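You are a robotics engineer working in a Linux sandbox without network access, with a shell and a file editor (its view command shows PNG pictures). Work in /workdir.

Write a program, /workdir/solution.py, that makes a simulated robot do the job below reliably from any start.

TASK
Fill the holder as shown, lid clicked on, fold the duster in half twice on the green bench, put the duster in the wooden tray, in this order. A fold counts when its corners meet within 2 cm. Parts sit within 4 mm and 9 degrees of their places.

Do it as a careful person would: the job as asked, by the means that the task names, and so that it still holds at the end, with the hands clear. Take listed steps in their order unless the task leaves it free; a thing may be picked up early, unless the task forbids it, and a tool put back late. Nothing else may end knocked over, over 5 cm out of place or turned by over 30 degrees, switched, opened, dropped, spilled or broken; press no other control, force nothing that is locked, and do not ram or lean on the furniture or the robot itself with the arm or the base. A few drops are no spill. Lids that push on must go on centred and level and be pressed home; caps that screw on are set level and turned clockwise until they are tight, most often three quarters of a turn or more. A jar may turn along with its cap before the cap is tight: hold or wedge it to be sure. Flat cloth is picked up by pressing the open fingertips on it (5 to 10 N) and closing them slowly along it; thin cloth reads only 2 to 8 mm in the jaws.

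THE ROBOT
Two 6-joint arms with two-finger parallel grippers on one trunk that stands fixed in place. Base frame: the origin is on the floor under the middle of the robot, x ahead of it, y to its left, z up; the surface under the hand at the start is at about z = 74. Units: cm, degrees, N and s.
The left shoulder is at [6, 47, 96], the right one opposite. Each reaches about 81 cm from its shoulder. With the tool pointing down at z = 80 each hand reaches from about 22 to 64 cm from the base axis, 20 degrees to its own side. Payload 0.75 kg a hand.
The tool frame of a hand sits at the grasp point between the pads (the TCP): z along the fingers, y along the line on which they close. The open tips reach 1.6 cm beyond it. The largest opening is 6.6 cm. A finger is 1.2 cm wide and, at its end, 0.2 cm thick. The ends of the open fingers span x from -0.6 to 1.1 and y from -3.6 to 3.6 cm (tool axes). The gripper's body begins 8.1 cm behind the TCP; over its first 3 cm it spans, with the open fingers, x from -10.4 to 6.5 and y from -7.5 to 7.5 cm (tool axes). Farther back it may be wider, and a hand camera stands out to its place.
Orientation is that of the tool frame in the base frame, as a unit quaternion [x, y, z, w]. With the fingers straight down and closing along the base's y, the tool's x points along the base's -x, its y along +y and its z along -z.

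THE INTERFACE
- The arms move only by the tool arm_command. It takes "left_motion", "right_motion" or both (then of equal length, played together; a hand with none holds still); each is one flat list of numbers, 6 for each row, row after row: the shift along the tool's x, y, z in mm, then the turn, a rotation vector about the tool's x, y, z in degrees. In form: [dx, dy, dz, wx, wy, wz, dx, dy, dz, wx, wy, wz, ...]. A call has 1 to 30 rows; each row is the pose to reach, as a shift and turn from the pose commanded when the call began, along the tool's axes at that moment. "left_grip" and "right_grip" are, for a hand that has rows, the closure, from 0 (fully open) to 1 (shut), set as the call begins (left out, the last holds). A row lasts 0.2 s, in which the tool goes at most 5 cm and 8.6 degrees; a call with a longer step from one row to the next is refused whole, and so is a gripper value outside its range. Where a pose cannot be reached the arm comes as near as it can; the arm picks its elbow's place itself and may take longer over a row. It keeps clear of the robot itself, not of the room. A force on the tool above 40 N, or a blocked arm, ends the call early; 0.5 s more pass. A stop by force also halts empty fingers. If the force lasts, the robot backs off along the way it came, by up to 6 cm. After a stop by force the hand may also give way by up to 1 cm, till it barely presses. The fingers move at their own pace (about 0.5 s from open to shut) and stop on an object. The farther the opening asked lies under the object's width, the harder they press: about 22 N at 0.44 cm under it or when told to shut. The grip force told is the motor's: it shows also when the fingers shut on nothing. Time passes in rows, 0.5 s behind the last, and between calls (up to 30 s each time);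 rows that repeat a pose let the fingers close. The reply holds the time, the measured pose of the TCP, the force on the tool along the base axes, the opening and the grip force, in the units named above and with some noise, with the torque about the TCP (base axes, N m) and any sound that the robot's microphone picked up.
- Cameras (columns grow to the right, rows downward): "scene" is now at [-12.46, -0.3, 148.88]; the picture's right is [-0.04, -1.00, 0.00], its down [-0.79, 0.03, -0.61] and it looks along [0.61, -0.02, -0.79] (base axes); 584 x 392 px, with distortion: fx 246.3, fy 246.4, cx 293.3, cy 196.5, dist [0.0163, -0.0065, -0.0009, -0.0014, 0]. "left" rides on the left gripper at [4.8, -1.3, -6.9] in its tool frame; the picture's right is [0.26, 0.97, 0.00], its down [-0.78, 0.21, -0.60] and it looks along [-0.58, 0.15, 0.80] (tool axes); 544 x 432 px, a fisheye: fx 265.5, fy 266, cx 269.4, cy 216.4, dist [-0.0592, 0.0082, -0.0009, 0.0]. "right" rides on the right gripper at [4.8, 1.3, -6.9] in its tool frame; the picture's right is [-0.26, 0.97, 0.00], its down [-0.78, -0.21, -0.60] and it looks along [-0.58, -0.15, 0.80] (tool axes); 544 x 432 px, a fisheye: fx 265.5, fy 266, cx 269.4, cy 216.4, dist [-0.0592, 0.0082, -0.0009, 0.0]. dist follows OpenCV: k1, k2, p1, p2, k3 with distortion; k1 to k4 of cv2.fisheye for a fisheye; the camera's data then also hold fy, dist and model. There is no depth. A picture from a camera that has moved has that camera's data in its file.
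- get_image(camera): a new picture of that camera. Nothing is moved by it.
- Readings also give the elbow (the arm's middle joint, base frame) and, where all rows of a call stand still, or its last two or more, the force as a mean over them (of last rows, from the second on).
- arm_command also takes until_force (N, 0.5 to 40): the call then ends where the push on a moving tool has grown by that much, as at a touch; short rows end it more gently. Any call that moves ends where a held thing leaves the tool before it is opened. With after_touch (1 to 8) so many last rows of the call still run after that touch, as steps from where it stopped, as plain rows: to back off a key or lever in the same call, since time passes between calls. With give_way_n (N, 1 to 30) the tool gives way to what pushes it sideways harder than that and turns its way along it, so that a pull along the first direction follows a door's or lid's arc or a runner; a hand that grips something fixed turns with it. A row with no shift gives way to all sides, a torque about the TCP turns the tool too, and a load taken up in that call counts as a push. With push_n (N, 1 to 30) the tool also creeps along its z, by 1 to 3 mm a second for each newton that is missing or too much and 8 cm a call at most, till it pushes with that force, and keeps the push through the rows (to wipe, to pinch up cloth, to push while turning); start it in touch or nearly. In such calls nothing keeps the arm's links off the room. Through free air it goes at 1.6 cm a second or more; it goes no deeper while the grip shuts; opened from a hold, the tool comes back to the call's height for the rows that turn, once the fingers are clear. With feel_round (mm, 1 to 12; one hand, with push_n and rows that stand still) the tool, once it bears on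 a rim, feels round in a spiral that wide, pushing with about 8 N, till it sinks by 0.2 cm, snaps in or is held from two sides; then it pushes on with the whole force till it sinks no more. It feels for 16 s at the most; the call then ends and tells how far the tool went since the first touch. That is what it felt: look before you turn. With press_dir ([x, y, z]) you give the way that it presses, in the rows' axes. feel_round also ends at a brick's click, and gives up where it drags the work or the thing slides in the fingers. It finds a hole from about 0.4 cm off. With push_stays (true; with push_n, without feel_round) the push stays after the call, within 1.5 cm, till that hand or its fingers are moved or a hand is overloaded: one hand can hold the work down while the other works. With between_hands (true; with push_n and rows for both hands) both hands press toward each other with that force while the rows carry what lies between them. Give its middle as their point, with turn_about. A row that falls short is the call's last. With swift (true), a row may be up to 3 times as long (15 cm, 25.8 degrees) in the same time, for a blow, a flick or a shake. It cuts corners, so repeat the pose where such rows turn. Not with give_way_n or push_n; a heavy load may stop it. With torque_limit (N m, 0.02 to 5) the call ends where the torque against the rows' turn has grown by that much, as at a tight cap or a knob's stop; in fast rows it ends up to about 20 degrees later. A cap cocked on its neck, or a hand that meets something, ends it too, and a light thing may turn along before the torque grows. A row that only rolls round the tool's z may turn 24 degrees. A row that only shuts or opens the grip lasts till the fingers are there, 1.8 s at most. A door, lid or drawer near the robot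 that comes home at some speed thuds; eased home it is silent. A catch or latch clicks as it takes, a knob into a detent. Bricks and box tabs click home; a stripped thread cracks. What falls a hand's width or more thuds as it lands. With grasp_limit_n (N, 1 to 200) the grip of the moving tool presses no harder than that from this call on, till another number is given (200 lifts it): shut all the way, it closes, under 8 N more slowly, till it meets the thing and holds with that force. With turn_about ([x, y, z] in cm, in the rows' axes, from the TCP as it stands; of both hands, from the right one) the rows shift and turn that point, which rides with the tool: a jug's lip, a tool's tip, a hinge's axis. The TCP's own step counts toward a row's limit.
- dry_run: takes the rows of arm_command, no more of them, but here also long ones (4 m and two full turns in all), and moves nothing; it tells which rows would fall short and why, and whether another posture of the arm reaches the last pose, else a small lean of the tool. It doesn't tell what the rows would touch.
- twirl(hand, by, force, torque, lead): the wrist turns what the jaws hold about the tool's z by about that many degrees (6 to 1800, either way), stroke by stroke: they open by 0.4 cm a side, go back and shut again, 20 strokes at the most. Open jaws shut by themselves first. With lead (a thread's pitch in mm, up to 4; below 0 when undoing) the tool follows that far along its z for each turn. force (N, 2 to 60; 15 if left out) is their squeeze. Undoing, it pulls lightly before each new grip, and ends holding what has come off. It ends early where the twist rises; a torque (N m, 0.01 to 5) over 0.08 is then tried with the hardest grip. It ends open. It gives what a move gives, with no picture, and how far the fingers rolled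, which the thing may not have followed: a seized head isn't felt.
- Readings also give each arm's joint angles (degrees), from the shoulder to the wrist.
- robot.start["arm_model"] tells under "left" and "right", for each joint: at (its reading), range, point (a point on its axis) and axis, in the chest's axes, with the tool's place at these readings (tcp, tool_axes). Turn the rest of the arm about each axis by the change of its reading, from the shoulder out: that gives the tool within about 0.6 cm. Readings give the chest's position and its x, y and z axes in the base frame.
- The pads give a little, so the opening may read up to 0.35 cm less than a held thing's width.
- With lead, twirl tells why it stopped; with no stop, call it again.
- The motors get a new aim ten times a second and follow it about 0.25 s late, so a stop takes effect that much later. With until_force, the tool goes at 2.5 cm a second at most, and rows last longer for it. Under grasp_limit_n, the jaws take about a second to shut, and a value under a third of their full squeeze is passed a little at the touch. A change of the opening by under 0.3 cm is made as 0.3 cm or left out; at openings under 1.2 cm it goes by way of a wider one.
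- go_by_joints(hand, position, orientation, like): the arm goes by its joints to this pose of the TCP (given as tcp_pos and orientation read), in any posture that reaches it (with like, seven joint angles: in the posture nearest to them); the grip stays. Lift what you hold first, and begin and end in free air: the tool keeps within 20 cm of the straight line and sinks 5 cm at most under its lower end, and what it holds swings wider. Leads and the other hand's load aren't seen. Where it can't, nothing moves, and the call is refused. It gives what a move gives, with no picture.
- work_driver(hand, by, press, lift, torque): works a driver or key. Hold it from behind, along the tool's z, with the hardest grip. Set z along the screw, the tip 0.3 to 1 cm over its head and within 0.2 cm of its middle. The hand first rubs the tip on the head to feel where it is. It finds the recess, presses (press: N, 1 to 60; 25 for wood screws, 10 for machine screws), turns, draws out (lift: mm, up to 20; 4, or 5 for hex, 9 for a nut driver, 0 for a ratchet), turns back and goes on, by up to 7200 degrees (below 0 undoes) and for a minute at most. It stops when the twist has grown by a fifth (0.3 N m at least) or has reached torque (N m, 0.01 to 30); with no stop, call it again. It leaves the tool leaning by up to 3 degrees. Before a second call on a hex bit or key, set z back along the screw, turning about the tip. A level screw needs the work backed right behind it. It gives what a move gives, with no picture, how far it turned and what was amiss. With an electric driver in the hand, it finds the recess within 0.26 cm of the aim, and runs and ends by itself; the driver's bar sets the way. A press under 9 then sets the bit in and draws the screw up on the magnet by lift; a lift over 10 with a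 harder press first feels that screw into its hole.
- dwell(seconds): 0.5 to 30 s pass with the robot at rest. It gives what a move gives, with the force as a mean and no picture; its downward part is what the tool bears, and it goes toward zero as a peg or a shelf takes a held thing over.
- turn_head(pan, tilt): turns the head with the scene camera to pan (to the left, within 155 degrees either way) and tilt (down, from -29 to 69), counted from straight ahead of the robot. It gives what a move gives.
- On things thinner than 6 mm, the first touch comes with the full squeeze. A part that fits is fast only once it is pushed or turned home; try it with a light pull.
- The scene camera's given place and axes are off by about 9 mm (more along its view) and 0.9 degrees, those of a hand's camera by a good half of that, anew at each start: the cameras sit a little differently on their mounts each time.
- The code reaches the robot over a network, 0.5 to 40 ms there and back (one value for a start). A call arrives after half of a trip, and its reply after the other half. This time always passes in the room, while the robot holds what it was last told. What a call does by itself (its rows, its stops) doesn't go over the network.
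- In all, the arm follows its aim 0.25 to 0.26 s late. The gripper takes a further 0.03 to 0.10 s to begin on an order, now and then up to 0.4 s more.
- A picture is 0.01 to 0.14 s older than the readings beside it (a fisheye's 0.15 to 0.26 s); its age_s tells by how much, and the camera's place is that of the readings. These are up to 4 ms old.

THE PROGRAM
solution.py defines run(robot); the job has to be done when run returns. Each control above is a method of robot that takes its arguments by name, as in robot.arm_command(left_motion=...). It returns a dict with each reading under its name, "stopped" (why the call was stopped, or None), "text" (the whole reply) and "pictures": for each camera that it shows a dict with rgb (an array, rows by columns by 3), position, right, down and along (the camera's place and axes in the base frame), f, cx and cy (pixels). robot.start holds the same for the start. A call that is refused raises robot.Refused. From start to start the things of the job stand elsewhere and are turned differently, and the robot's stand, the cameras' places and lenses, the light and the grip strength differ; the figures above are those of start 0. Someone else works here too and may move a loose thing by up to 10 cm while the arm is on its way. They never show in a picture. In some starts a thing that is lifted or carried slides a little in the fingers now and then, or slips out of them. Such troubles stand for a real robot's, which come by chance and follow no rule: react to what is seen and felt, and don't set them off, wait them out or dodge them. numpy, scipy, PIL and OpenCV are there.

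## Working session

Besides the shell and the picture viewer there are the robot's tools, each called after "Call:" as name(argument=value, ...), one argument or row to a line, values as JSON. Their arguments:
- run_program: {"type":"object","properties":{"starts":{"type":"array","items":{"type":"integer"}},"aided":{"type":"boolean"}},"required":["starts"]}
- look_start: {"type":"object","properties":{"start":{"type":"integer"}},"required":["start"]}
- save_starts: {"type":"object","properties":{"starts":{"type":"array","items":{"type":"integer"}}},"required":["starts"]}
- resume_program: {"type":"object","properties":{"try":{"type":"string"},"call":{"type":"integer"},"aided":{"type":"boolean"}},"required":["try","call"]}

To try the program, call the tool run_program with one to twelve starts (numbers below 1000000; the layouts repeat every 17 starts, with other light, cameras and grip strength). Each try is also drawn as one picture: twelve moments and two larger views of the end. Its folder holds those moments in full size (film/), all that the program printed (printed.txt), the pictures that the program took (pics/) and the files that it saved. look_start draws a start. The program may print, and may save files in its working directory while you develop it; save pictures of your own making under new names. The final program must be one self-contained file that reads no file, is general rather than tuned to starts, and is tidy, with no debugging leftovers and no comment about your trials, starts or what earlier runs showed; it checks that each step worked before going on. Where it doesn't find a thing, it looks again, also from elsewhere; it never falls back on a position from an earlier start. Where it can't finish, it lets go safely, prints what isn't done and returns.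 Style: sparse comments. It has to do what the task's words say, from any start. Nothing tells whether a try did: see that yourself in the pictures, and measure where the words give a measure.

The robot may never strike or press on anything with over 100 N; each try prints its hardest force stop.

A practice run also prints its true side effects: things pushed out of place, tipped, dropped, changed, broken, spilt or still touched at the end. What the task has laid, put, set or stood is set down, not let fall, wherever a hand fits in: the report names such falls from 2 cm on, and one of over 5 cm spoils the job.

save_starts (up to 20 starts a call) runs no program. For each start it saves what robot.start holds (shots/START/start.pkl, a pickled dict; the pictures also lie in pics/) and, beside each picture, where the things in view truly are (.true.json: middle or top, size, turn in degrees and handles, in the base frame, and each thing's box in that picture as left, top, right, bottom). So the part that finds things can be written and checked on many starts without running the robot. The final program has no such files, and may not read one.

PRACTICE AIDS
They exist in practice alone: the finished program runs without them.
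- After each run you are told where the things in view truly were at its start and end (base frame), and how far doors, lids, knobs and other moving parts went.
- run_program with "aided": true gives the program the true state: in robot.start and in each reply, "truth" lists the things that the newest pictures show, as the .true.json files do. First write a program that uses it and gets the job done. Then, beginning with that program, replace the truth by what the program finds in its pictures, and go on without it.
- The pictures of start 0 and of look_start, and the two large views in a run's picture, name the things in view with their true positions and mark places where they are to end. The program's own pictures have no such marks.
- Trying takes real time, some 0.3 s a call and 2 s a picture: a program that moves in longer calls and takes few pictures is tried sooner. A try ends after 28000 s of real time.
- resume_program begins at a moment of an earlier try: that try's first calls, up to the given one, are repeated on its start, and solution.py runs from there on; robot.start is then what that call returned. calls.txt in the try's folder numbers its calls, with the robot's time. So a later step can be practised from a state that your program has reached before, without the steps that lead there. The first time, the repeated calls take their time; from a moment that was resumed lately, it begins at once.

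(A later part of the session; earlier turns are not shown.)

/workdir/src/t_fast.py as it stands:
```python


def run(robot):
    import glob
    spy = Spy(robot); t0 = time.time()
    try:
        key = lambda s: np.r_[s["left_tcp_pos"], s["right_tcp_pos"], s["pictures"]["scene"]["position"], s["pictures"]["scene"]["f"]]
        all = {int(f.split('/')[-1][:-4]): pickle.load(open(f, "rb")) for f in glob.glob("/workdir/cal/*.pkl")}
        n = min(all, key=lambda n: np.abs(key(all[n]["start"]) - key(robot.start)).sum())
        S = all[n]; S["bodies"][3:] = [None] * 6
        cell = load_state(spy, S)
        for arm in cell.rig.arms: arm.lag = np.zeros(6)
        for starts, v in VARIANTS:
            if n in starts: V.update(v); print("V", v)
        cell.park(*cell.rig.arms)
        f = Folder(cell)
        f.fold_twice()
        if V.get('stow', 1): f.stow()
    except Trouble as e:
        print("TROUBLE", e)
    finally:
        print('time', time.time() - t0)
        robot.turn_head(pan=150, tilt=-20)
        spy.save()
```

View /workdir/pics/a.png

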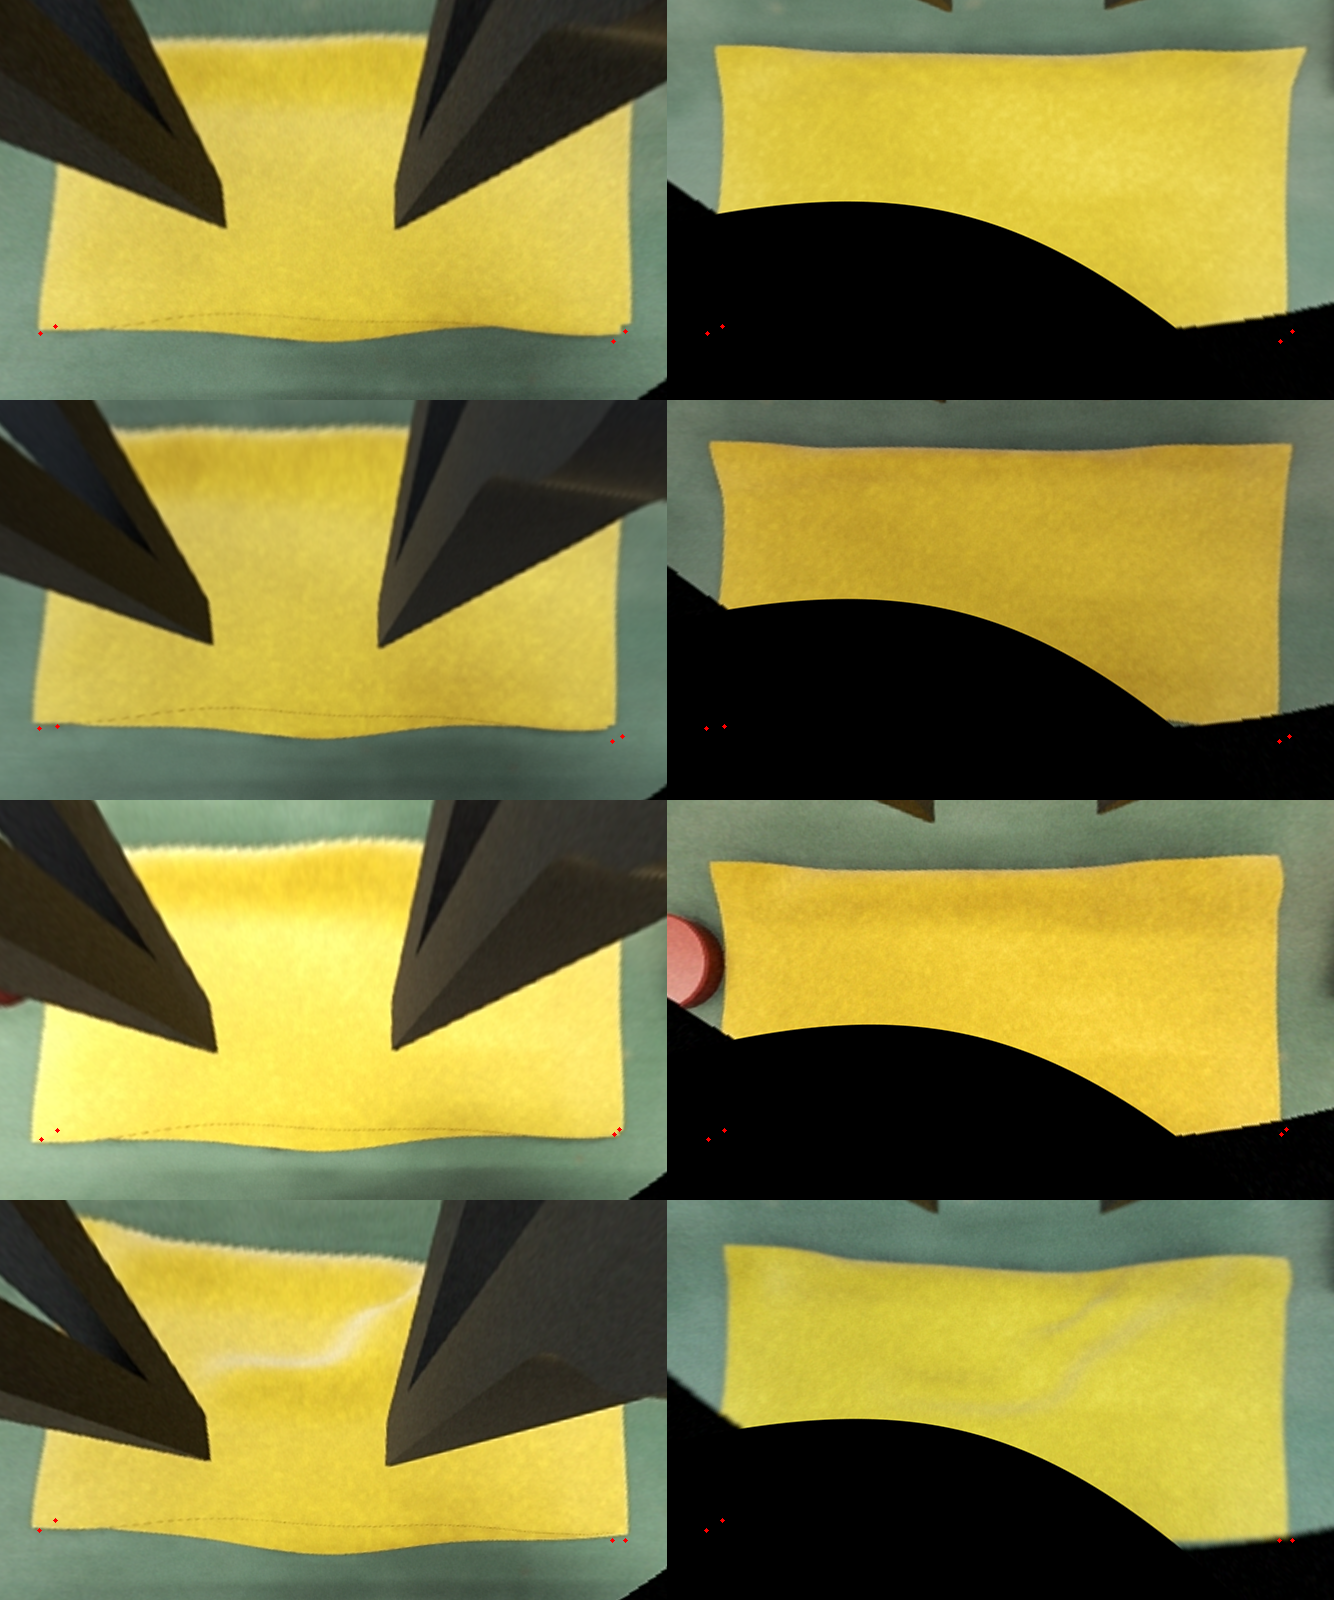

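```bash
cd /workdir; ls; wc -l src/{core,vision,survey,cell,fill,cloth,fold,main,dev}.py; cat fin.py; cat mk.sh mf.sh
```

```text
anchor.py
ba.py
cal
camlib.py
colstat.py
crops.py
dbg.sh
errfit.py
fallback.py
fin.py
fric.py
grip.py
kin.py
last.sh
lb.sh
lc.sh
ld.py
lg.sh
lib.py
lib2.py
ma.sh
mb.sh
md.sh
mf.sh
mk.sh
mont.py
mr.sh
mv.sh
mx.sh
o1.txt
o2.txt
pics
pk.py
prof.py
runs
s2.sh
shots
show.py
solution.py
src
start0
states
states_old
sum.sh
t1.py
t10.py
t11.py
t12.py
t13.py
t14.py
t15.py
t16.py
t17.py
t18.py
t19.py
t2.py
t20.py
t21.py
t22.py
t23.py
t24.py
t25.py
t26.py
t27.py
t28.py
t29.py
t3.py
t30.py
t31.py
t32.py
t33.py
t34.py
t35.py
t36.py
t37.py
t38.py
t39.py
t4.py
t40.py
t41.py
t42.py
t43.py
t44.py
t45.py
t46.py
t47.py
t48.py
t5.py
t50.py
t51.py
t52.py
t53.py
t54.py
t55.py
t56.py
t57.py
t58.py
t59.py
t6.py
t60.py
t61.py
t62.py
t63.py
t64.py
t65.py
t66.py
t67.py
t68.py
t69.py
t7.py
t70.py
t71.py
t72.py
t73.py
t74.py
t75.py
t76.py
t77.py
t78.py
t79.py
t8.py
t80.py
t81.py
t82.py
t83.py
t84.py
t85.py
t86.py
t9.py
t90.py
t91.py
t92.py
t93.py
t94.py
t95.py
t96.py
tab.py
tri.py
   300 src/core.py
   553 src/vision.py
   101 src/survey.py
   272 src/cell.py
   346 src/fill.py
    99 src/cloth.py
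   470 src/fold.py
    50 src/main.py
    92 src/dev.py
  2283 total
import re, sys
src = ''.join(open('/workdir/src/%s.py' % n).read() for n in 'core vision survey cell fill cloth fold main'.split())
out = []
for l in src.split('\n'):
    s = l.strip()
    if s.startswith(('print(', 'SNAP(')) and 'Not done' not in s:
        if out[-1].strip().startswith('except') and 'SETBACK", setback)' in s: out[-1] = out[-1].replace(' as setback', ''); out.append(l[:len(l) - len(l.lstrip())] + 'pass')
        continue
    out.append(l)
src = '\n'.join(out)
m = re.search(r'^V = (dict\(.*\))\n', src, re.M)
if m:
    V = eval(m.group(1)); src = src.replace(m.group(0), '')
    src = re.sub(r"V\['(\w+)'\]", lambda k: repr(V[k.group(1)]), src)
open('/workdir/solution.py', 'w').write(src)
assert not re.search(r'SNAP|DEV\(|DESC|robot\.n\b|V\.get', src)
compile(src, 'solution.py', 'exec')
print(len(src.split('\n')), 'lines')
cd /workdir/src; cat core.py vision.py survey.py cell.py fill.py cloth.py fold.py main.py dev.py $1.py > ../solution.py; cd ..; python -c "import solution"
cd /workdir; (cat src/t_fast.py; [ -n "$2" ] && cat src/$2.py; echo "VARIANTS = $1") > src/t_.py; sh mk.sh t_
```

```bash
cd /workdir; cat src/fold.py src/main.py
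```

```text
PINCH = 4.5
INSET = 2.35
SKEW = 0.7
LOOKOUT = Pose(-10.5 * UP)
SLANTS = (0, -6, 5, 10, -10, 18, -18, 25, -25, 32, -32, 38, -38, 44, -44)
NEAREST = 21.5
SCOOP, BITE, LOW = 4.5, 2.2, 0.15
TILT = 28
HIGH = 7
V = dict(far=2.35, lean=15, past=0.9, ls=0.15, rs=0.3, heel=0.44, hb=0.1, wide=5.5, t1=30)


def crease_between(left, right):
    """The frame of a fold line: midway between the spots, its y toward the left hand's."""
    return standing(*(left + right)[:2] / 2, heading(left - right) - 90)


def pinch_spots(edges, first=3.0, second=3.0):
    a, b = (edge.mean(0) for edge in edges)
    return np.array([a + first * unit(b - a), b + second * unit(a - b)])


def extents(corners):
    """The outline's length ahead and across."""
    sides = np.linalg.norm(corners - np.roll(corners, 1, 0), axis=1)
    return sides[::2].mean(), sides[1::2].mean()


class Folder:
    """Folds by pinching the fold line at both ends, lifting till the halves hang together and laying them down."""

    def __init__(self, cell):
        self.cell, self.rig = cell, cell.rig
        self.left, self.right = self.arms = cell.rig.arms
        self.hand, self.fist = hand_points(PINCH), hand_points(0.5)
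        self.side = self.brink = self.view = self.outline = None
        self.overreaches = 0

    # ------------------------------------------------------------ planning

    def is_free(self, frame, xs, ys):
        """Whether this rectangle lies on the bench, clear of what stands there."""
        spots = frame(lattice(xs, ys, [0.0], 1.0))
        bench = sample(self.view.likeness("green yellow straw"), self.view.project(spots))
        near = spots[:, 0] < spots[:, 0].min() + 4
        return (bench[near] > 0.3).mean() > 0.97 and self.cell.clearance([Pose(1.5 * UP)], spots) > 0.8

    def workable(self, arm, tools, frames, *without):
        """Those of the tool poses, given in the frames, that the arm can keep through all of them."""
        body = self.hand[self.hand[:, 2] < -6]
        for tool in tools:
            poses = [frames[0] @ tool @ LOOKOUT] + [frame @ tool for frame in frames]
            hands = [self.hand] * 2 + [self.fist] * (len(poses) - 3) + [self.hand]
            if min(pose(body)[:, 2].min() for pose in poses) > BENCH + 1.3 and arm.spans(poses) and arm.keeps_to(poses) and \
                    all(self.cell.clearance([pose], hand, *without) > 1.3 for pose, hand in zip(poses, hands)):
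                yield tool

    def has_gap(self):
        """Whether the duster can hang between the robot and the bench."""
        return self.brink - 1.5 > NEAREST

    def stations(self, crease, landing):
        """The frames that the fold line passes from the bench up and round, and those on its way down."""
        drop = self.side / 2 - 2
        # The hem is drawn over the bench's edge, or else swept along the bench, so that all layers lie flat.
        x, z = (self.brink - 2.5, drop - 5) if self.has_gap() else (NEAREST, drop + 0.8)
        start, end = np.array([x - landing.p[0], 0, z]), np.array([drop - 2, 0, 4.0])
        down = [landing @ Pose(start + (end - start) * (t, 0, t ** 1.8)) for t in np.linspace(0, 1, 5)]
        over = down[0].at_height(BENCH + drop + 2.8)
        top = crease.shifted(4 * unit((over.p - crease.p) * (1, 1, 0))).at_height(over.p[2])
        return [crease, crease.shifted(6 * UP)] + [top.toward(over, share) for share in np.linspace(0, 1, 5)], down

    def plan_hands(self, spots, frames, layered=False):
        """Tool poses at two spots that keep the hands within reach and clear of each other through the frames."""
        axes = [[downward(side * yaw, lean) for lean in SLANTS for side in (1, -1)] for yaw in (-90, 90)]
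        if layered:
            axes[0] = [downward(-90, lean) for lean in (V['lean'], 20, 25)]
        options = [self.workable(arm, [fingertips(spot, R) for R in choices], frames)
                   for arm, spot, choices in zip(self.arms, frames[0].inverse()(spots), axes)]
        firsts = [next(choices, None) for choices in options]
        if not all(firsts):
            return None
        options = [[first, *itertools.islice(choices, 8)] for first, choices in zip(firsts, options)]
        for ranks in sorted(itertools.product(*(range(len(choices)) for choices in options)), key=lambda r: (layered * r[0], sum(r))):
            pair = [choices[rank] for choices, rank in zip(options, ranks)]
            clouds = [[(tool @ back)(self.hand) for tool in pair] for back in (Pose(), LOOKOUT)]
            if all(cKDTree(a).query(b, distance_upper_bound=3.0)[0].min() > 1.9 for a, b in clouds):
                return {arm: frames[0] @ tool for arm, tool in zip(self.arms, pair)}

    def plan_fold(self, spots, landing, layered=False):
        return self.plan_hands(spots, sum(self.stations(crease_between(*spots), landing), []), layered)

    def plan_second(self, near, far):
        """The landing and the hands for a strip with these long edges."""
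        spots, quarter = pinch_spots([near, far], 1.2, INSET), self.side / 4
        if self.plan_hands(spots, [crease_between(*spots)], True):
            for landing in (standing(x, y) for x in max(29.8, self.brink + 1.9) + np.arange(0, 6, 1.5) for y in (-8, -10.5, -5, -13, -2)):
                if self.is_free(landing, (-1, 2 * quarter + 1), (-quarter - 1, quarter + 1)):
                    hands = self.plan_fold(spots, landing, True)
                    if hands and self.plan_tow(landing @ Pose((quarter + 0.3) * AHEAD), quarter, [TILT]):
                        return landing, hands

    def landings(self):
        """Places for the first fold that leave the second one within reach."""
        half = self.side / 2
        places = sorted(itertools.product(np.arange(28.6, 38, 0.75), np.arange(-11.5, 2, 0.75)), key=lambda p: np.hypot(p[0] - 30.9, p[1] + 5.5))
        for spare, landing in itertools.product((1.0, 0.5, 0.0), [standing(*place) for place in places]):
            # The strip never lands quite where it is meant to.
            slips = spare * np.array([[1, 1, 0], [-0.5, 0, 0]])
            if self.is_free(landing, (-0.8 - spare, half + 1), np.array([-1, 1]) * (half - 0.5 + spare)) and \
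                    all(self.plan_second(*(landing([[dx, half, 0], [dx, -half, 0]]) + slip for dx in (0.5, half))) for slip in slips):
                yield landing

    def shifts(self, corners):
        """The moves by which the duster could be drawn over the bench, the shortest first."""
        if not self.overreaches:
            yield 0 * AHEAD
        for shift in (turn([0, 0, way]) @ AHEAD * far for far in (3, 6, 9, 12) for way in (180, 155, 205, 135, 225, 90, -90, 0)):
            moved = corners + shift
            border = np.linspace(moved, np.roll(moved, 1, 0), 20).reshape(-1, 3)
            if self.cell.clearance([Pose(3 * UP)], border) > 0.5 and self.is_free(standing(*moved[:2].mean(0)[:2]), (1, 3), (-5, 5)):
                yield shift

    def plan_first(self, corners):
        """How far the duster must be drawn in first, the landing and the hands."""
        landings = list(itertools.islice(self.landings(), 2))
        for shift, landing in itertools.product(self.shifts(corners), landings):
            hands = self.plan_fold(pinch_spots([corners[[0, 3]], corners[[1, 2]]]) + shift, landing)
            if hands:
                return shift, landing, hands
        raise Trouble("the duster lies where the hands can't fold it")

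    def tow_paths(self, packet, spot):
        """Ways into the tray for a packet that is drawn by this spot and follows like a trailer."""
        tray, t = self.cell.tray, np.linspace(0, 1, 25)[:, None]
        axle = Pose(-0.16 * (self.side / 2) ** 2 / spot[0] * AHEAD)
        start = packet @ axle
        goals = [tray.pose @ standing(0, 0, yaw, 0) @ standing(V['past'], -1.0, 5, 0) @ axle for yaw in range(0, 360, 90)]
        course = tray.pose.p - packet.p if np.linalg.norm(tray.pose.p - packet.p) > 12 else start.R[:, 0]
        for goal in sorted(goals, key=lambda goal: -goal.R[:, 0] @ course)[:2]:
            bend = min(8.0, 0.3 * np.linalg.norm(goal.p - start.p))
            knots = np.array([start.p, start.p + bend * start.R[:, 0], goal.p - bend * goal.R[:, 0], goal.p])
            curve = np.hstack([(1 - t) ** 3, 3 * t * (1 - t) ** 2, 3 * t * t * (1 - t), t ** 3]) @ knots
            ways = np.hstack([(1 - t) ** 2, 2 * t * (1 - t), t * t]) @ np.diff(knots, axis=0)
            frames = [standing(*p[:2], heading(way)) @ axle.inverse() @ Pose(spot) for p, way in zip(curve, ways)]
            outside = np.minimum.accumulate([tray.depth_outside(tray.pose.inverse()(frame.p + 1.5 * UP)) for frame in frames])
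            rises = np.minimum(np.interp(outside, [1, 8], [HIGH, 1.2]), np.interp(np.linalg.norm(curve - goal.p, axis=1), [0, 7], [1.5, HIGH]))
            yield [frame.shifted(rise * UP) for frame, rise in zip(frames, rises)]

    def plan_tow(self, packet, front, tilts=(TILT, 20)):
        """The tool's poses to look from, to grip the last fold line at and to draw the packet into the tray."""
        tray, spot = self.cell.tray, np.array([front - BITE, -0.3, 0])
        for tilt, path, lean in itertools.product(tilts, self.tow_paths(packet, spot), (0, 10, 18, 25, 31, 36)):
            tipped = packet @ Pose(spot, turn([0, tilt, 0]))
            wide = tipped.shifted(LOW * UP + SCOOP / 2 * tipped.R[:, 0] * (1, 1, -1))
            # The hand leans to reach the packet and rights itself on the way.
            righted = [frame @ Pose(R=turn([min(1, i / 8) * min(0, 14 - lean), 0, 0])) for i, frame in enumerate(path)]
            frames = [packet @ Pose(spot), wide.shifted(3 * UP), wide, tipped] + righted
            for tool in self.workable(self.right, [fingertips(0, downward(90, lean))], frames, tray):
                poses = [frame @ tool for frame in frames]
                points = tray.pose.inverse()(np.concatenate([pose(hand_points(2.4)) for pose in poses]))
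                if (np.abs(np.abs(points[points[:, 2] < tray.height + 0.6, :2]).max(1) - tray.half[0] + 0.35) > 1.0).all():
                    return poses[0] @ LOOKOUT, poses[3], poses[4:]

    # ------------------------------------------------------------ seeing

    def survey(self, pan=0):
        self.rig.call("turn_head", pan=pan, tilt=52)
        self.view = self.cell.look()
        self.brink = self.brink or bench_edge(self.view)
        self.cell.review_tray(self.view)
        self.outline = Outline(self.view, self.cell.clutter())
        SNAP(self, "outline area %.0f ext %.1f %.1f" % (self.outline.area, *extents(self.outline.corners)), ())
        return self.outline

    def check_unmoved(self):
        if not Outline(self.cell.look(), self.cell.clutter()).lies_within(self.outline):
            raise Setback("the duster no longer lies where it lay")

    def find_rim(self, view, edge, inward, depth, length):
        """The frame on an edge midway between the borders on both sides, which lie length apart at that depth."""
        outline, across = Outline(view, self.cell.clutter(), self.outline, brink=self.brink), np.cross(UP, inward)
        ends = [outline.crossing(edge.mean(0) + depth * inward, way) for way in (across, -across)]
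        middles = [end - way * length / 2 for end, way in zip(ends, (across, -across)) if end is not None]
        excess = (middles[0] - middles[1]) @ across if len(middles) == 2 else 0
        if abs(excess) > 1.5:
            middles, excess = [min(middles, key=lambda middle: abs((middle - edge.mean(0)) @ across))], 0
        rim = outline.crossing(np.mean(middles, 0), -inward, 2.5) if middles else None
        if rim is None or np.linalg.norm(rim - edge.mean(0)) > 3.5:
            raise Setback("the duster's edge is not where it should be")
        # The known length tells how far the camera really is from the bench.
        rim = view.pose.p + (rim - view.pose.p) * length / (length + excess)
        print("  rim", rim, "ends", len(middles), excess)
        return standing(*rim[:2], heading(inward), rim[2])

    def aim_at_layers(self, view, rim, tool, reach):
        """The tool with its heel on the lower layer, which juts out, and its toe on the upper one."""
        lower, upper = layer_edges(view, rim, (-PINCH / 2, PINCH / 2), reach)
        print("  band", lower, upper - lower)
        for less in (0, 3, 6, 9, 12):
            R = turn(less * rim.R[:, 1]) @ tool.R
            depths = np.maximum(upper - V['heel'] - V['hb'], lower + 0.3)
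            R = turn([0, 0, np.clip(np.degrees((depths[0] - depths[1]) / PINCH), -4, 4)]) @ R
            aim = Pose(rim(depths.mean() * AHEAD) - R @ HEEL, R)
            # The robot keeps off its own body by what its motors read.
            if off_trunk(self.left.forward(self.left.joint_path([aim])[0])(self.hand)) > 1.0:
                print("  less", less) if less else None
                return aim
        raise Setback("the duster lies too near to the robot")

    def is_lifted(self, rim):
        """Whether the left hand's camera sees the bare bench under that part of the edge."""
        view = self.cell.look(self.left)
        tones = sample(view.tones, view.project(rim(lattice((0.4, 0.9), (-0.6, 0.6), [0.1], 0.15))))
        print("  lifted", (tones @ YELLOWNESS > 0.15).mean(), np.median(tones, 0))
        return (tones @ YELLOWNESS > 0.15).mean() < 0.7

    # ------------------------------------------------------------ handling

    def bear(self, arm, tool, force=7.0):
        """Sets both fingertips on the cloth evenly and presses with the shoulder and elbow, which keeps them level."""
        rig = self.rig
        rig.go(arm, tool.shifted(1.2 * UP), within=0.2)
        if arm.pose.gap(tool)[0] > 2.5:
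            raise Setback(f"the {arm.side} hand can't get to the duster")
        goal, trim, extra = tool.shifted(0.2 * UP), np.zeros(6), 1.0
        for attempt in range(7):
            q = arm.joint_path([goal])[0]
            pose, axes, points = arm.chain(q)
            lever = -np.cross(axes, pose.p - points)[:, 2]
            slack = DEAD_BAND * np.clip(lever / 8, -1, 1)
            lifted = arm.joint_path([goal.shifted(0.3 * UP)], q)[0] - slack
            load = extra * (lever * force / STIFFNESS + slack)
            rig.aim(arm, [lifted + trim] * (2 if attempt else 0) + [q + share * load + trim for share in (0.5, 0.8, 1, 1, 1)])
            tilt = np.degrees(np.arcsin(arm.pose.R[2, 1]))
            if 0.6 * force < arm.force[2] < 1.6 * force and abs(tilt) < 0.22:
                break
            goal = goal.at_height(arm.pose.p[2])
            extra += 0.2 * (int(arm.force[2] < 0.6 * force) - int(arm.force[2] > 1.6 * force))
            gain = np.cross(axes, tool.R[:, 1])[:, 2] * (0, 0, 0, 1, 1, 0)
            trim -= 0.8 * tilt * gain / (gain @ gain)
        print('   bear', attempt, arm.pose.p - tool.p, 'tilt', tilt, 'F', arm.force)

    def bear_on_layers(self, tool, short):
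        """Bears on both layers with the left hand, its heel that far short of the upper one's edge."""
        arm = self.left
        for attempt in range(4):
            self.bear(arm, tool)
            heel = standing(*arm.pose(HEEL)[:2], heading(-arm.pose.R[:, 0]), arm.pose(HEEL)[2] - 0.1)
            lower, upper = np.array(layer_edges(self.cell.look(arm), heel @ Pose(-AHEAD), (-2, 2), 2.0)) - 1
            miss = upper.mean() - short
            print("  heel", lower, upper, heel.p[2] - BENCH)
            if attempt == 3 or abs(miss) < 0.26 or abs(miss) > 0.8 or lower.max() - miss > -0.3:
                return tool
            tool = tool.shifted(miss * heel.R[:, 0])

    def hover(self, tools):
        """Brings the hands over the duster, the right one from its own side."""
        self.rig.grip(self.arms, PINCH)
        self.cell.travel(self.left, tools[self.left], floor=84)
        self.cell.travel(self.right, tools[self.right].shifted(-10 * LEFT), floor=84)
        self.rig.go(self.right, tools[self.right])

    def withdraw(self):
        for arm in self.arms:
            for shift in (8 * UP, 5 * UP + 3 * unit(arm.shoulder - arm.pose.p)):
                if arm.pose.p[2] < BENCH + 9:
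                    with suppress(NoWay):
                        self.rig.go(arm, arm.pose.shifted(shift), step=1.5)
        with suppress(NoWay):
            self.rig.together({arm: [arm.pose.shifted(2 * UP + 7 * unit(arm.shoulder * LEFT))] for arm in self.arms})
        self.cell.park(*self.arms)

    def draw(self, corners, shift):
        """Slides the duster by pressing both hands on it behind its near edge."""
        inward, across = unit(corners[3] - corners[0]), unit(corners[0] - corners[1])
        shift = shift + unit(shift)
        for depth in (5, 7, 9, 11):
            spots = corners[:2].mean(0) + depth * inward + np.outer((10, -10), across)
            frame = crease_between(*spots)
            hands = self.plan_hands(spots, [frame, frame.shifted(shift), frame.shifted(shift + 10 * UP), frame.shifted(8 * UP)])
            if hands:
                self.hover({arm: tool.shifted(8 * UP) for arm, tool in hands.items()})
                self.rig.together({arm: [tool.shifted(1.5 * UP)] for arm, tool in hands.items()})
                self.check_unmoved()
                for arm, tool in hands.items():
                    self.bear(arm, tool, 5.0)
                self.rig.together({arm: [arm.pose.shifted(shift * share - 0.4 * UP) for share in (0.1, 1)] for arm in self.arms},
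                                  step=0.7, pressing=True)
                return
        raise Trouble("the duster can't be drawn within reach")

    def trailing(self, arm, frame, tool, tilt):
        """The tool in that frame, its fingers trailing by as much of tilt as the arm allows."""
        for angle in np.linspace(tilt, 0, 11):
            pose = frame @ Pose(R=turn([0, angle, 0])) @ tool
            if not angle or arm.spans([pose]) and arm.posture(pose) is not None and self.cell.clearance([pose], self.hand) > 1.3:
                return pose

    def carry(self, hands, frames, tilts=None):
        tilts = np.zeros((len(frames), 2)) if tilts is None else tilts
        goals = {arm: [self.trailing(arm, frame, hands[arm], tilt) for frame, tilt in zip(frames, column)]
                 for arm, column in zip(self.arms, np.transpose(tilts))}
        reply = self.rig.together(goals)
        return not reply["stopped"] and all(arm.pose.gap(goals[arm][-1])[0] < 2 and arm.width > 0.08 for arm in self.arms)

    def pinch(self, edges, hands, layered):
        """Pinches the fold line at both ends and lifts it a little; gives its frame and the tools in that frame."""
        rig = self.rig
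        self.hover({arm: tool @ LOOKOUT for arm, tool in hands.items()})
        inward = unit(edges[1].mean(0) - edges[0].mean(0))
        views = [self.cell.look(arm) for arm in self.arms]
        rims = [self.find_rim(*row) for row in zip(views, edges, (inward, -inward), (2.0, 6.5) if layered else (2.5, 2.5), (self.side + SKEW * layered, self.side))]
        tools = {arm: fingertips(rim(INSET * AHEAD), hands[arm].R) for arm, rim in zip(self.arms, rims)}
        if layered:
            rims[0] = rims[0] @ Pose(V['ls'] * LEFT)
            tools[self.left] = self.aim_at_layers(views[0], rims[0], hands[self.left], 4.0)
            tools[self.right] = fingertips(rims[1]((V['far'], -V['rs'], 0)), hands[self.right].R)
            rig.grip(self.left, V['wide'])
            rig.go(self.left, tools[self.left].shifted(8 * UP))
        rig.together({arm: [tool @ Pose(-2.5 * UP)] for arm, tool in tools.items()})
        self.check_unmoved()
        if layered:
            tools[self.left] = self.aim_at_layers(self.cell.look(self.left), rims[0], hands[self.left], 3.0)
        failed = self.arms
        for attempt in range(3):
            for arm in failed:
                if layered and arm is self.left:
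                    tools[arm] = self.bear_on_layers(tools[arm], V['heel'] - 0.08 * attempt)
                else:
                    tools[arm] = tools[arm].shifted(rims[self.arms.index(arm)].R[:, 0] * (0, -0.3, 0.7)[attempt])
                    self.bear(arm, tools[arm], 7 + attempt)
            rig.grip(failed, 0, grasp_limit_n=30)
            SNAP(self, "pinched", ("left", "right") if layered else ())
            crease = crease_between(*(tool(FINGERTIP) for tool in tools.values()))
            hands = {arm: crease.inverse() @ tool for arm, tool in tools.items()}
            failed = [arm for arm in self.arms if arm.width < 0.08]
            if not failed:
                self.carry(hands, [crease.shifted(3 * UP)])
                failed = [arm for arm in self.arms if not 0.08 < arm.width < 0.6 or layered and arm is self.left and not self.is_lifted(rims[0])]
            if not failed:
                return crease, hands
            print("  AGAIN", [arm.side for arm in failed], self.left.width, self.right.width)
            # Opening the fingers on the bench spreads the ridge out again.
            rig.together({arm: [tool.shifted(-0.3 * UP)] for arm, tool in tools.items()}, step=0.8, pressing=True)
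            for arm in self.arms if attempt == 2 else failed:
                rig.grip(arm, V['wide'] if layered and arm is self.left else PINCH)
        raise Setback("the duster is not in both hands")

    def fold(self, edges, landing, hands, layered):
        crease, hands = self.pinch(edges, hands, layered)
        up, down = self.stations(crease, landing)
        tilts = np.outer([0.3, 0.7, 1, 1, 1], (V['t1'], V['t1']))
        if layered:
            # Trailing fingers bend the layers less, so that the upper ones don't run long.
            tilts = np.outer([0.3, 0.7, 1, 1, 1], (25, 15)) if self.has_gap() else np.linspace((45, 45), (25, 15), len(down))
        try:
            held = self.carry(hands, up[1:])
            SNAP(self, "hanging", ())
            # The pauses let the hem stop swinging.
            for frame, tilt in zip(down, tilts):
                held &= self.carry(hands, [frame], [tilt])
        finally:
            if max(arm.pose.p[2] for arm in self.arms) > BENCH + 9:
                self.carry(hands, down[-1:])
            self.rig.grip(self.arms, 3.3)
        self.carry(hands, [down[-1] @ Pose((1, 0, 4))])
        if not held:
            raise Setback("the duster has slipped from a hand")

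    def fold_first(self, corners):
        shift, landing, hands = self.plan_first(corners)
        print("plan", shift, landing.p, DESC(hands))
        if shift.any():
            self.draw(corners, shift)
        else:
            self.fold([corners[[0, 3]], corners[[1, 2]]], landing, hands, False)

    def fold_second(self, corners):
        for shift in self.shifts(corners):
            plan = self.plan_second(corners[:2] + shift, corners[2:] + shift)
            if plan:
                print("plan", shift, plan[0].p, DESC(plan[1]))
                return self.draw(corners, shift) if shift.any() else self.fold([corners[:2], corners[2:]], *plan, True)
        raise Trouble("the folded duster lies where the hands can't fold it again")

    def scoop(self, tool):
        """Slides one finger in under the fold while the other comes straight down, so that no layer is dragged."""
        rig, arm = self.rig, self.right
        across = tool.R[:, 1] * (1, 1, -1) * -np.sign(tool.R[2, 1])
        grips = {width: tool.shifted(LOW * UP + width / 2 * across) for width in np.linspace(SCOOP, 1.4, 5)}
        rig.go(arm, grips[SCOOP].shifted(3 * UP))
        self.check_unmoved()
        rig.go(arm, grips.pop(SCOOP), step=1.0, within=0.15)
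        for width, grip in grips.items():
            rig.go(arm, grip, right_grip=1 - width / OPEN)
        rig.grip(arm, 0, grasp_limit_n=30)

    def tow(self, packet):
        """Grips the packet by its last fold line, which is ahead in its frame, and draws it into the tray."""
        cell, rig, arm = self.cell, self.rig, self.right
        plan = self.plan_tow(packet, self.side / 4)
        if not plan:
            raise Trouble("the folded duster lies where the hand can't draw it into the tray")
        rig.grip(arm, SCOOP)
        cell.travel(arm, plan[0], floor=82)
        rim = Outline(cell.look(arm), cell.clutter(), self.outline, packet.p[2] + 1.0).crossing(packet.at_height(BENCH)(4.5 * AHEAD), packet.R[:, 0])
        if rim is None:
            raise Setback("the duster's fold line is not to be seen")
        lookout, grip, path = self.plan_tow(packet, packet.inverse()(rim)[0]) or plan
        print("tow", packet.p, packet.inverse()(rim)[0], DESC({arm: lookout}), np.degrees(np.arcsin(grip.R[2, 1])))
        cell.travel(arm, lookout, floor=82)
        self.scoop(grip)
        SNAP(self, "gripped", ("right",))
        try:
            if arm.width < 0.08 or rig.go(arm, *path, step=2.0)["stopped"]:
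                raise Setback("the folded duster is not in the hand")
            SNAP(self, "towed", ("right",))
        finally:
            rig.grip(arm, 2.4)

    # ------------------------------------------------------------ the steps

    def count_folds(self, outline):
        """How often the duster is folded, going by its outline."""
        shares = np.array(extents(outline.corners)) / self.side
        for folds, shape in enumerate(((1, 1), (0.5, 1), (0.5, 0.5))):
            if np.abs(shares / shape - 1).max() < 0.2 and outline.area > 0.8 * np.prod(shares * self.side):
                return folds
        raise Trouble("the duster lies rumpled")

    def fold_twice(self):
        self.side = 34.3
        self.survey()
        for _ in range(10):
            folds = self.count_folds(self.outline)
            if folds == 2:
                return
            try:
                self.fold_second(self.outline.box()) if folds else self.fold_first(self.outline.corners)
                self.overreaches = 0
            except NoWay as setback:
                print("  SETBACK", setback)
                self.overreaches += 1
            except Setback as setback:
                print("  SETBACK", setback)
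            self.withdraw()
            self.survey()
        raise Trouble("the duster can't be picked up")

    def stow(self):
        tray, yaw = self.cell.tray, 0.0
        for _ in range(4):
            corners = self.outline.corners
            inside = np.abs(tray.pose.inverse()(corners)[:, :2]).max()
            print("inside", inside, turn([0, 0, -yaw])[:2] @ (corners.mean(0) - tray.pose.p), wrap(heading(corners[3] + corners[2] - corners[0] - corners[1]) - heading(tray.pose.R[:, 0]), 90))
            if inside < tray.half[0] - 0.3:
                return
            sides = corners[[3, 2]] - corners[[0, 1]]
            yaw += wrap(heading(sides.sum(0) + np.cross(corners[0] + corners[3] - corners[1] - corners[2], UP)) - yaw, 90)
            try:
                self.tow(standing(*corners.mean(0)[:2], yaw))
                yaw = heading(self.right.pose.R[:, 1] * -1)
            except Setback as setback:
                print("  SETBACK", setback)
            self.withdraw()
            self.survey(-25)
        raise Trouble("the duster does not lie inside the tray")


# ---------------------------------------------------------------- the job

# Where a hand looks from: x, y and z from the landmark, yaw and lean.
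RIGHT_AT_TRAY = [(-4, 0, 26, 0, -10), (-4, 10, 22, -40, 0), (-4, -10, 22, 40, 0), (0, 4, 20, -90, 0), (-16, 0, 16, 0, 15), (-4, 18, 16, -80, 20)]
RIGHT_AT_HOLDER = [(-8, -24, 16, 80, 25), (-16, -20, 18, 50, 25)]
LEFT_AT_HOLDER = OVERVIEW + [(-2, -4, 17, 80, 0), (-4, 4, 17, -60, 0)]
LEFT_AT_TRAY = [(-8, 30, 18, -80, 25)]


def prepare(cell):
    rig = cell.rig
    cell.take_stock()
    cell.calibrate(rig.right, (cell.tray, RIGHT_AT_TRAY), (cell.holder, RIGHT_AT_HOLDER))
    cell.park(rig.right)
    return cell.calibrate(rig.left, (cell.holder, LEFT_AT_HOLDER), (cell.tray, LEFT_AT_TRAY))[:len(LEFT_AT_HOLDER)]


def work(cell, steps):
    """Does the job and strikes each step off the list."""
    Filler(cell).fill(prepare(cell))
    steps.pop(0)
    cell.park(cell.rig.left)
    folder = Folder(cell)
    folder.fold_twice()
    steps.pop(0)
    folder.stow()
    steps.pop(0)


def give_up(cell):
    """Lowers what a hand still holds till it touches, lets go and draws the hands back."""
    rig = cell.rig
    for arm in rig.arms:
        with suppress(Trouble):
            if arm.squeeze > 5 and arm.width > 0.08:
                rig.go(arm, arm.pose.at_height(BENCH + TIP), step=0.5, until_force=6)
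            rig.grip(arm, OPEN)
            cell.park(arm)


def run(robot):
    cell = Cell(robot)
    steps = ["filling the holder", "folding the duster", "putting the duster in the tray"]
    try:
        work(cell, steps)
    except (Trouble, ValueError) as trouble:
        print(f"Not done: {', '.join(steps)} ({trouble}).")
        give_up(cell)
```

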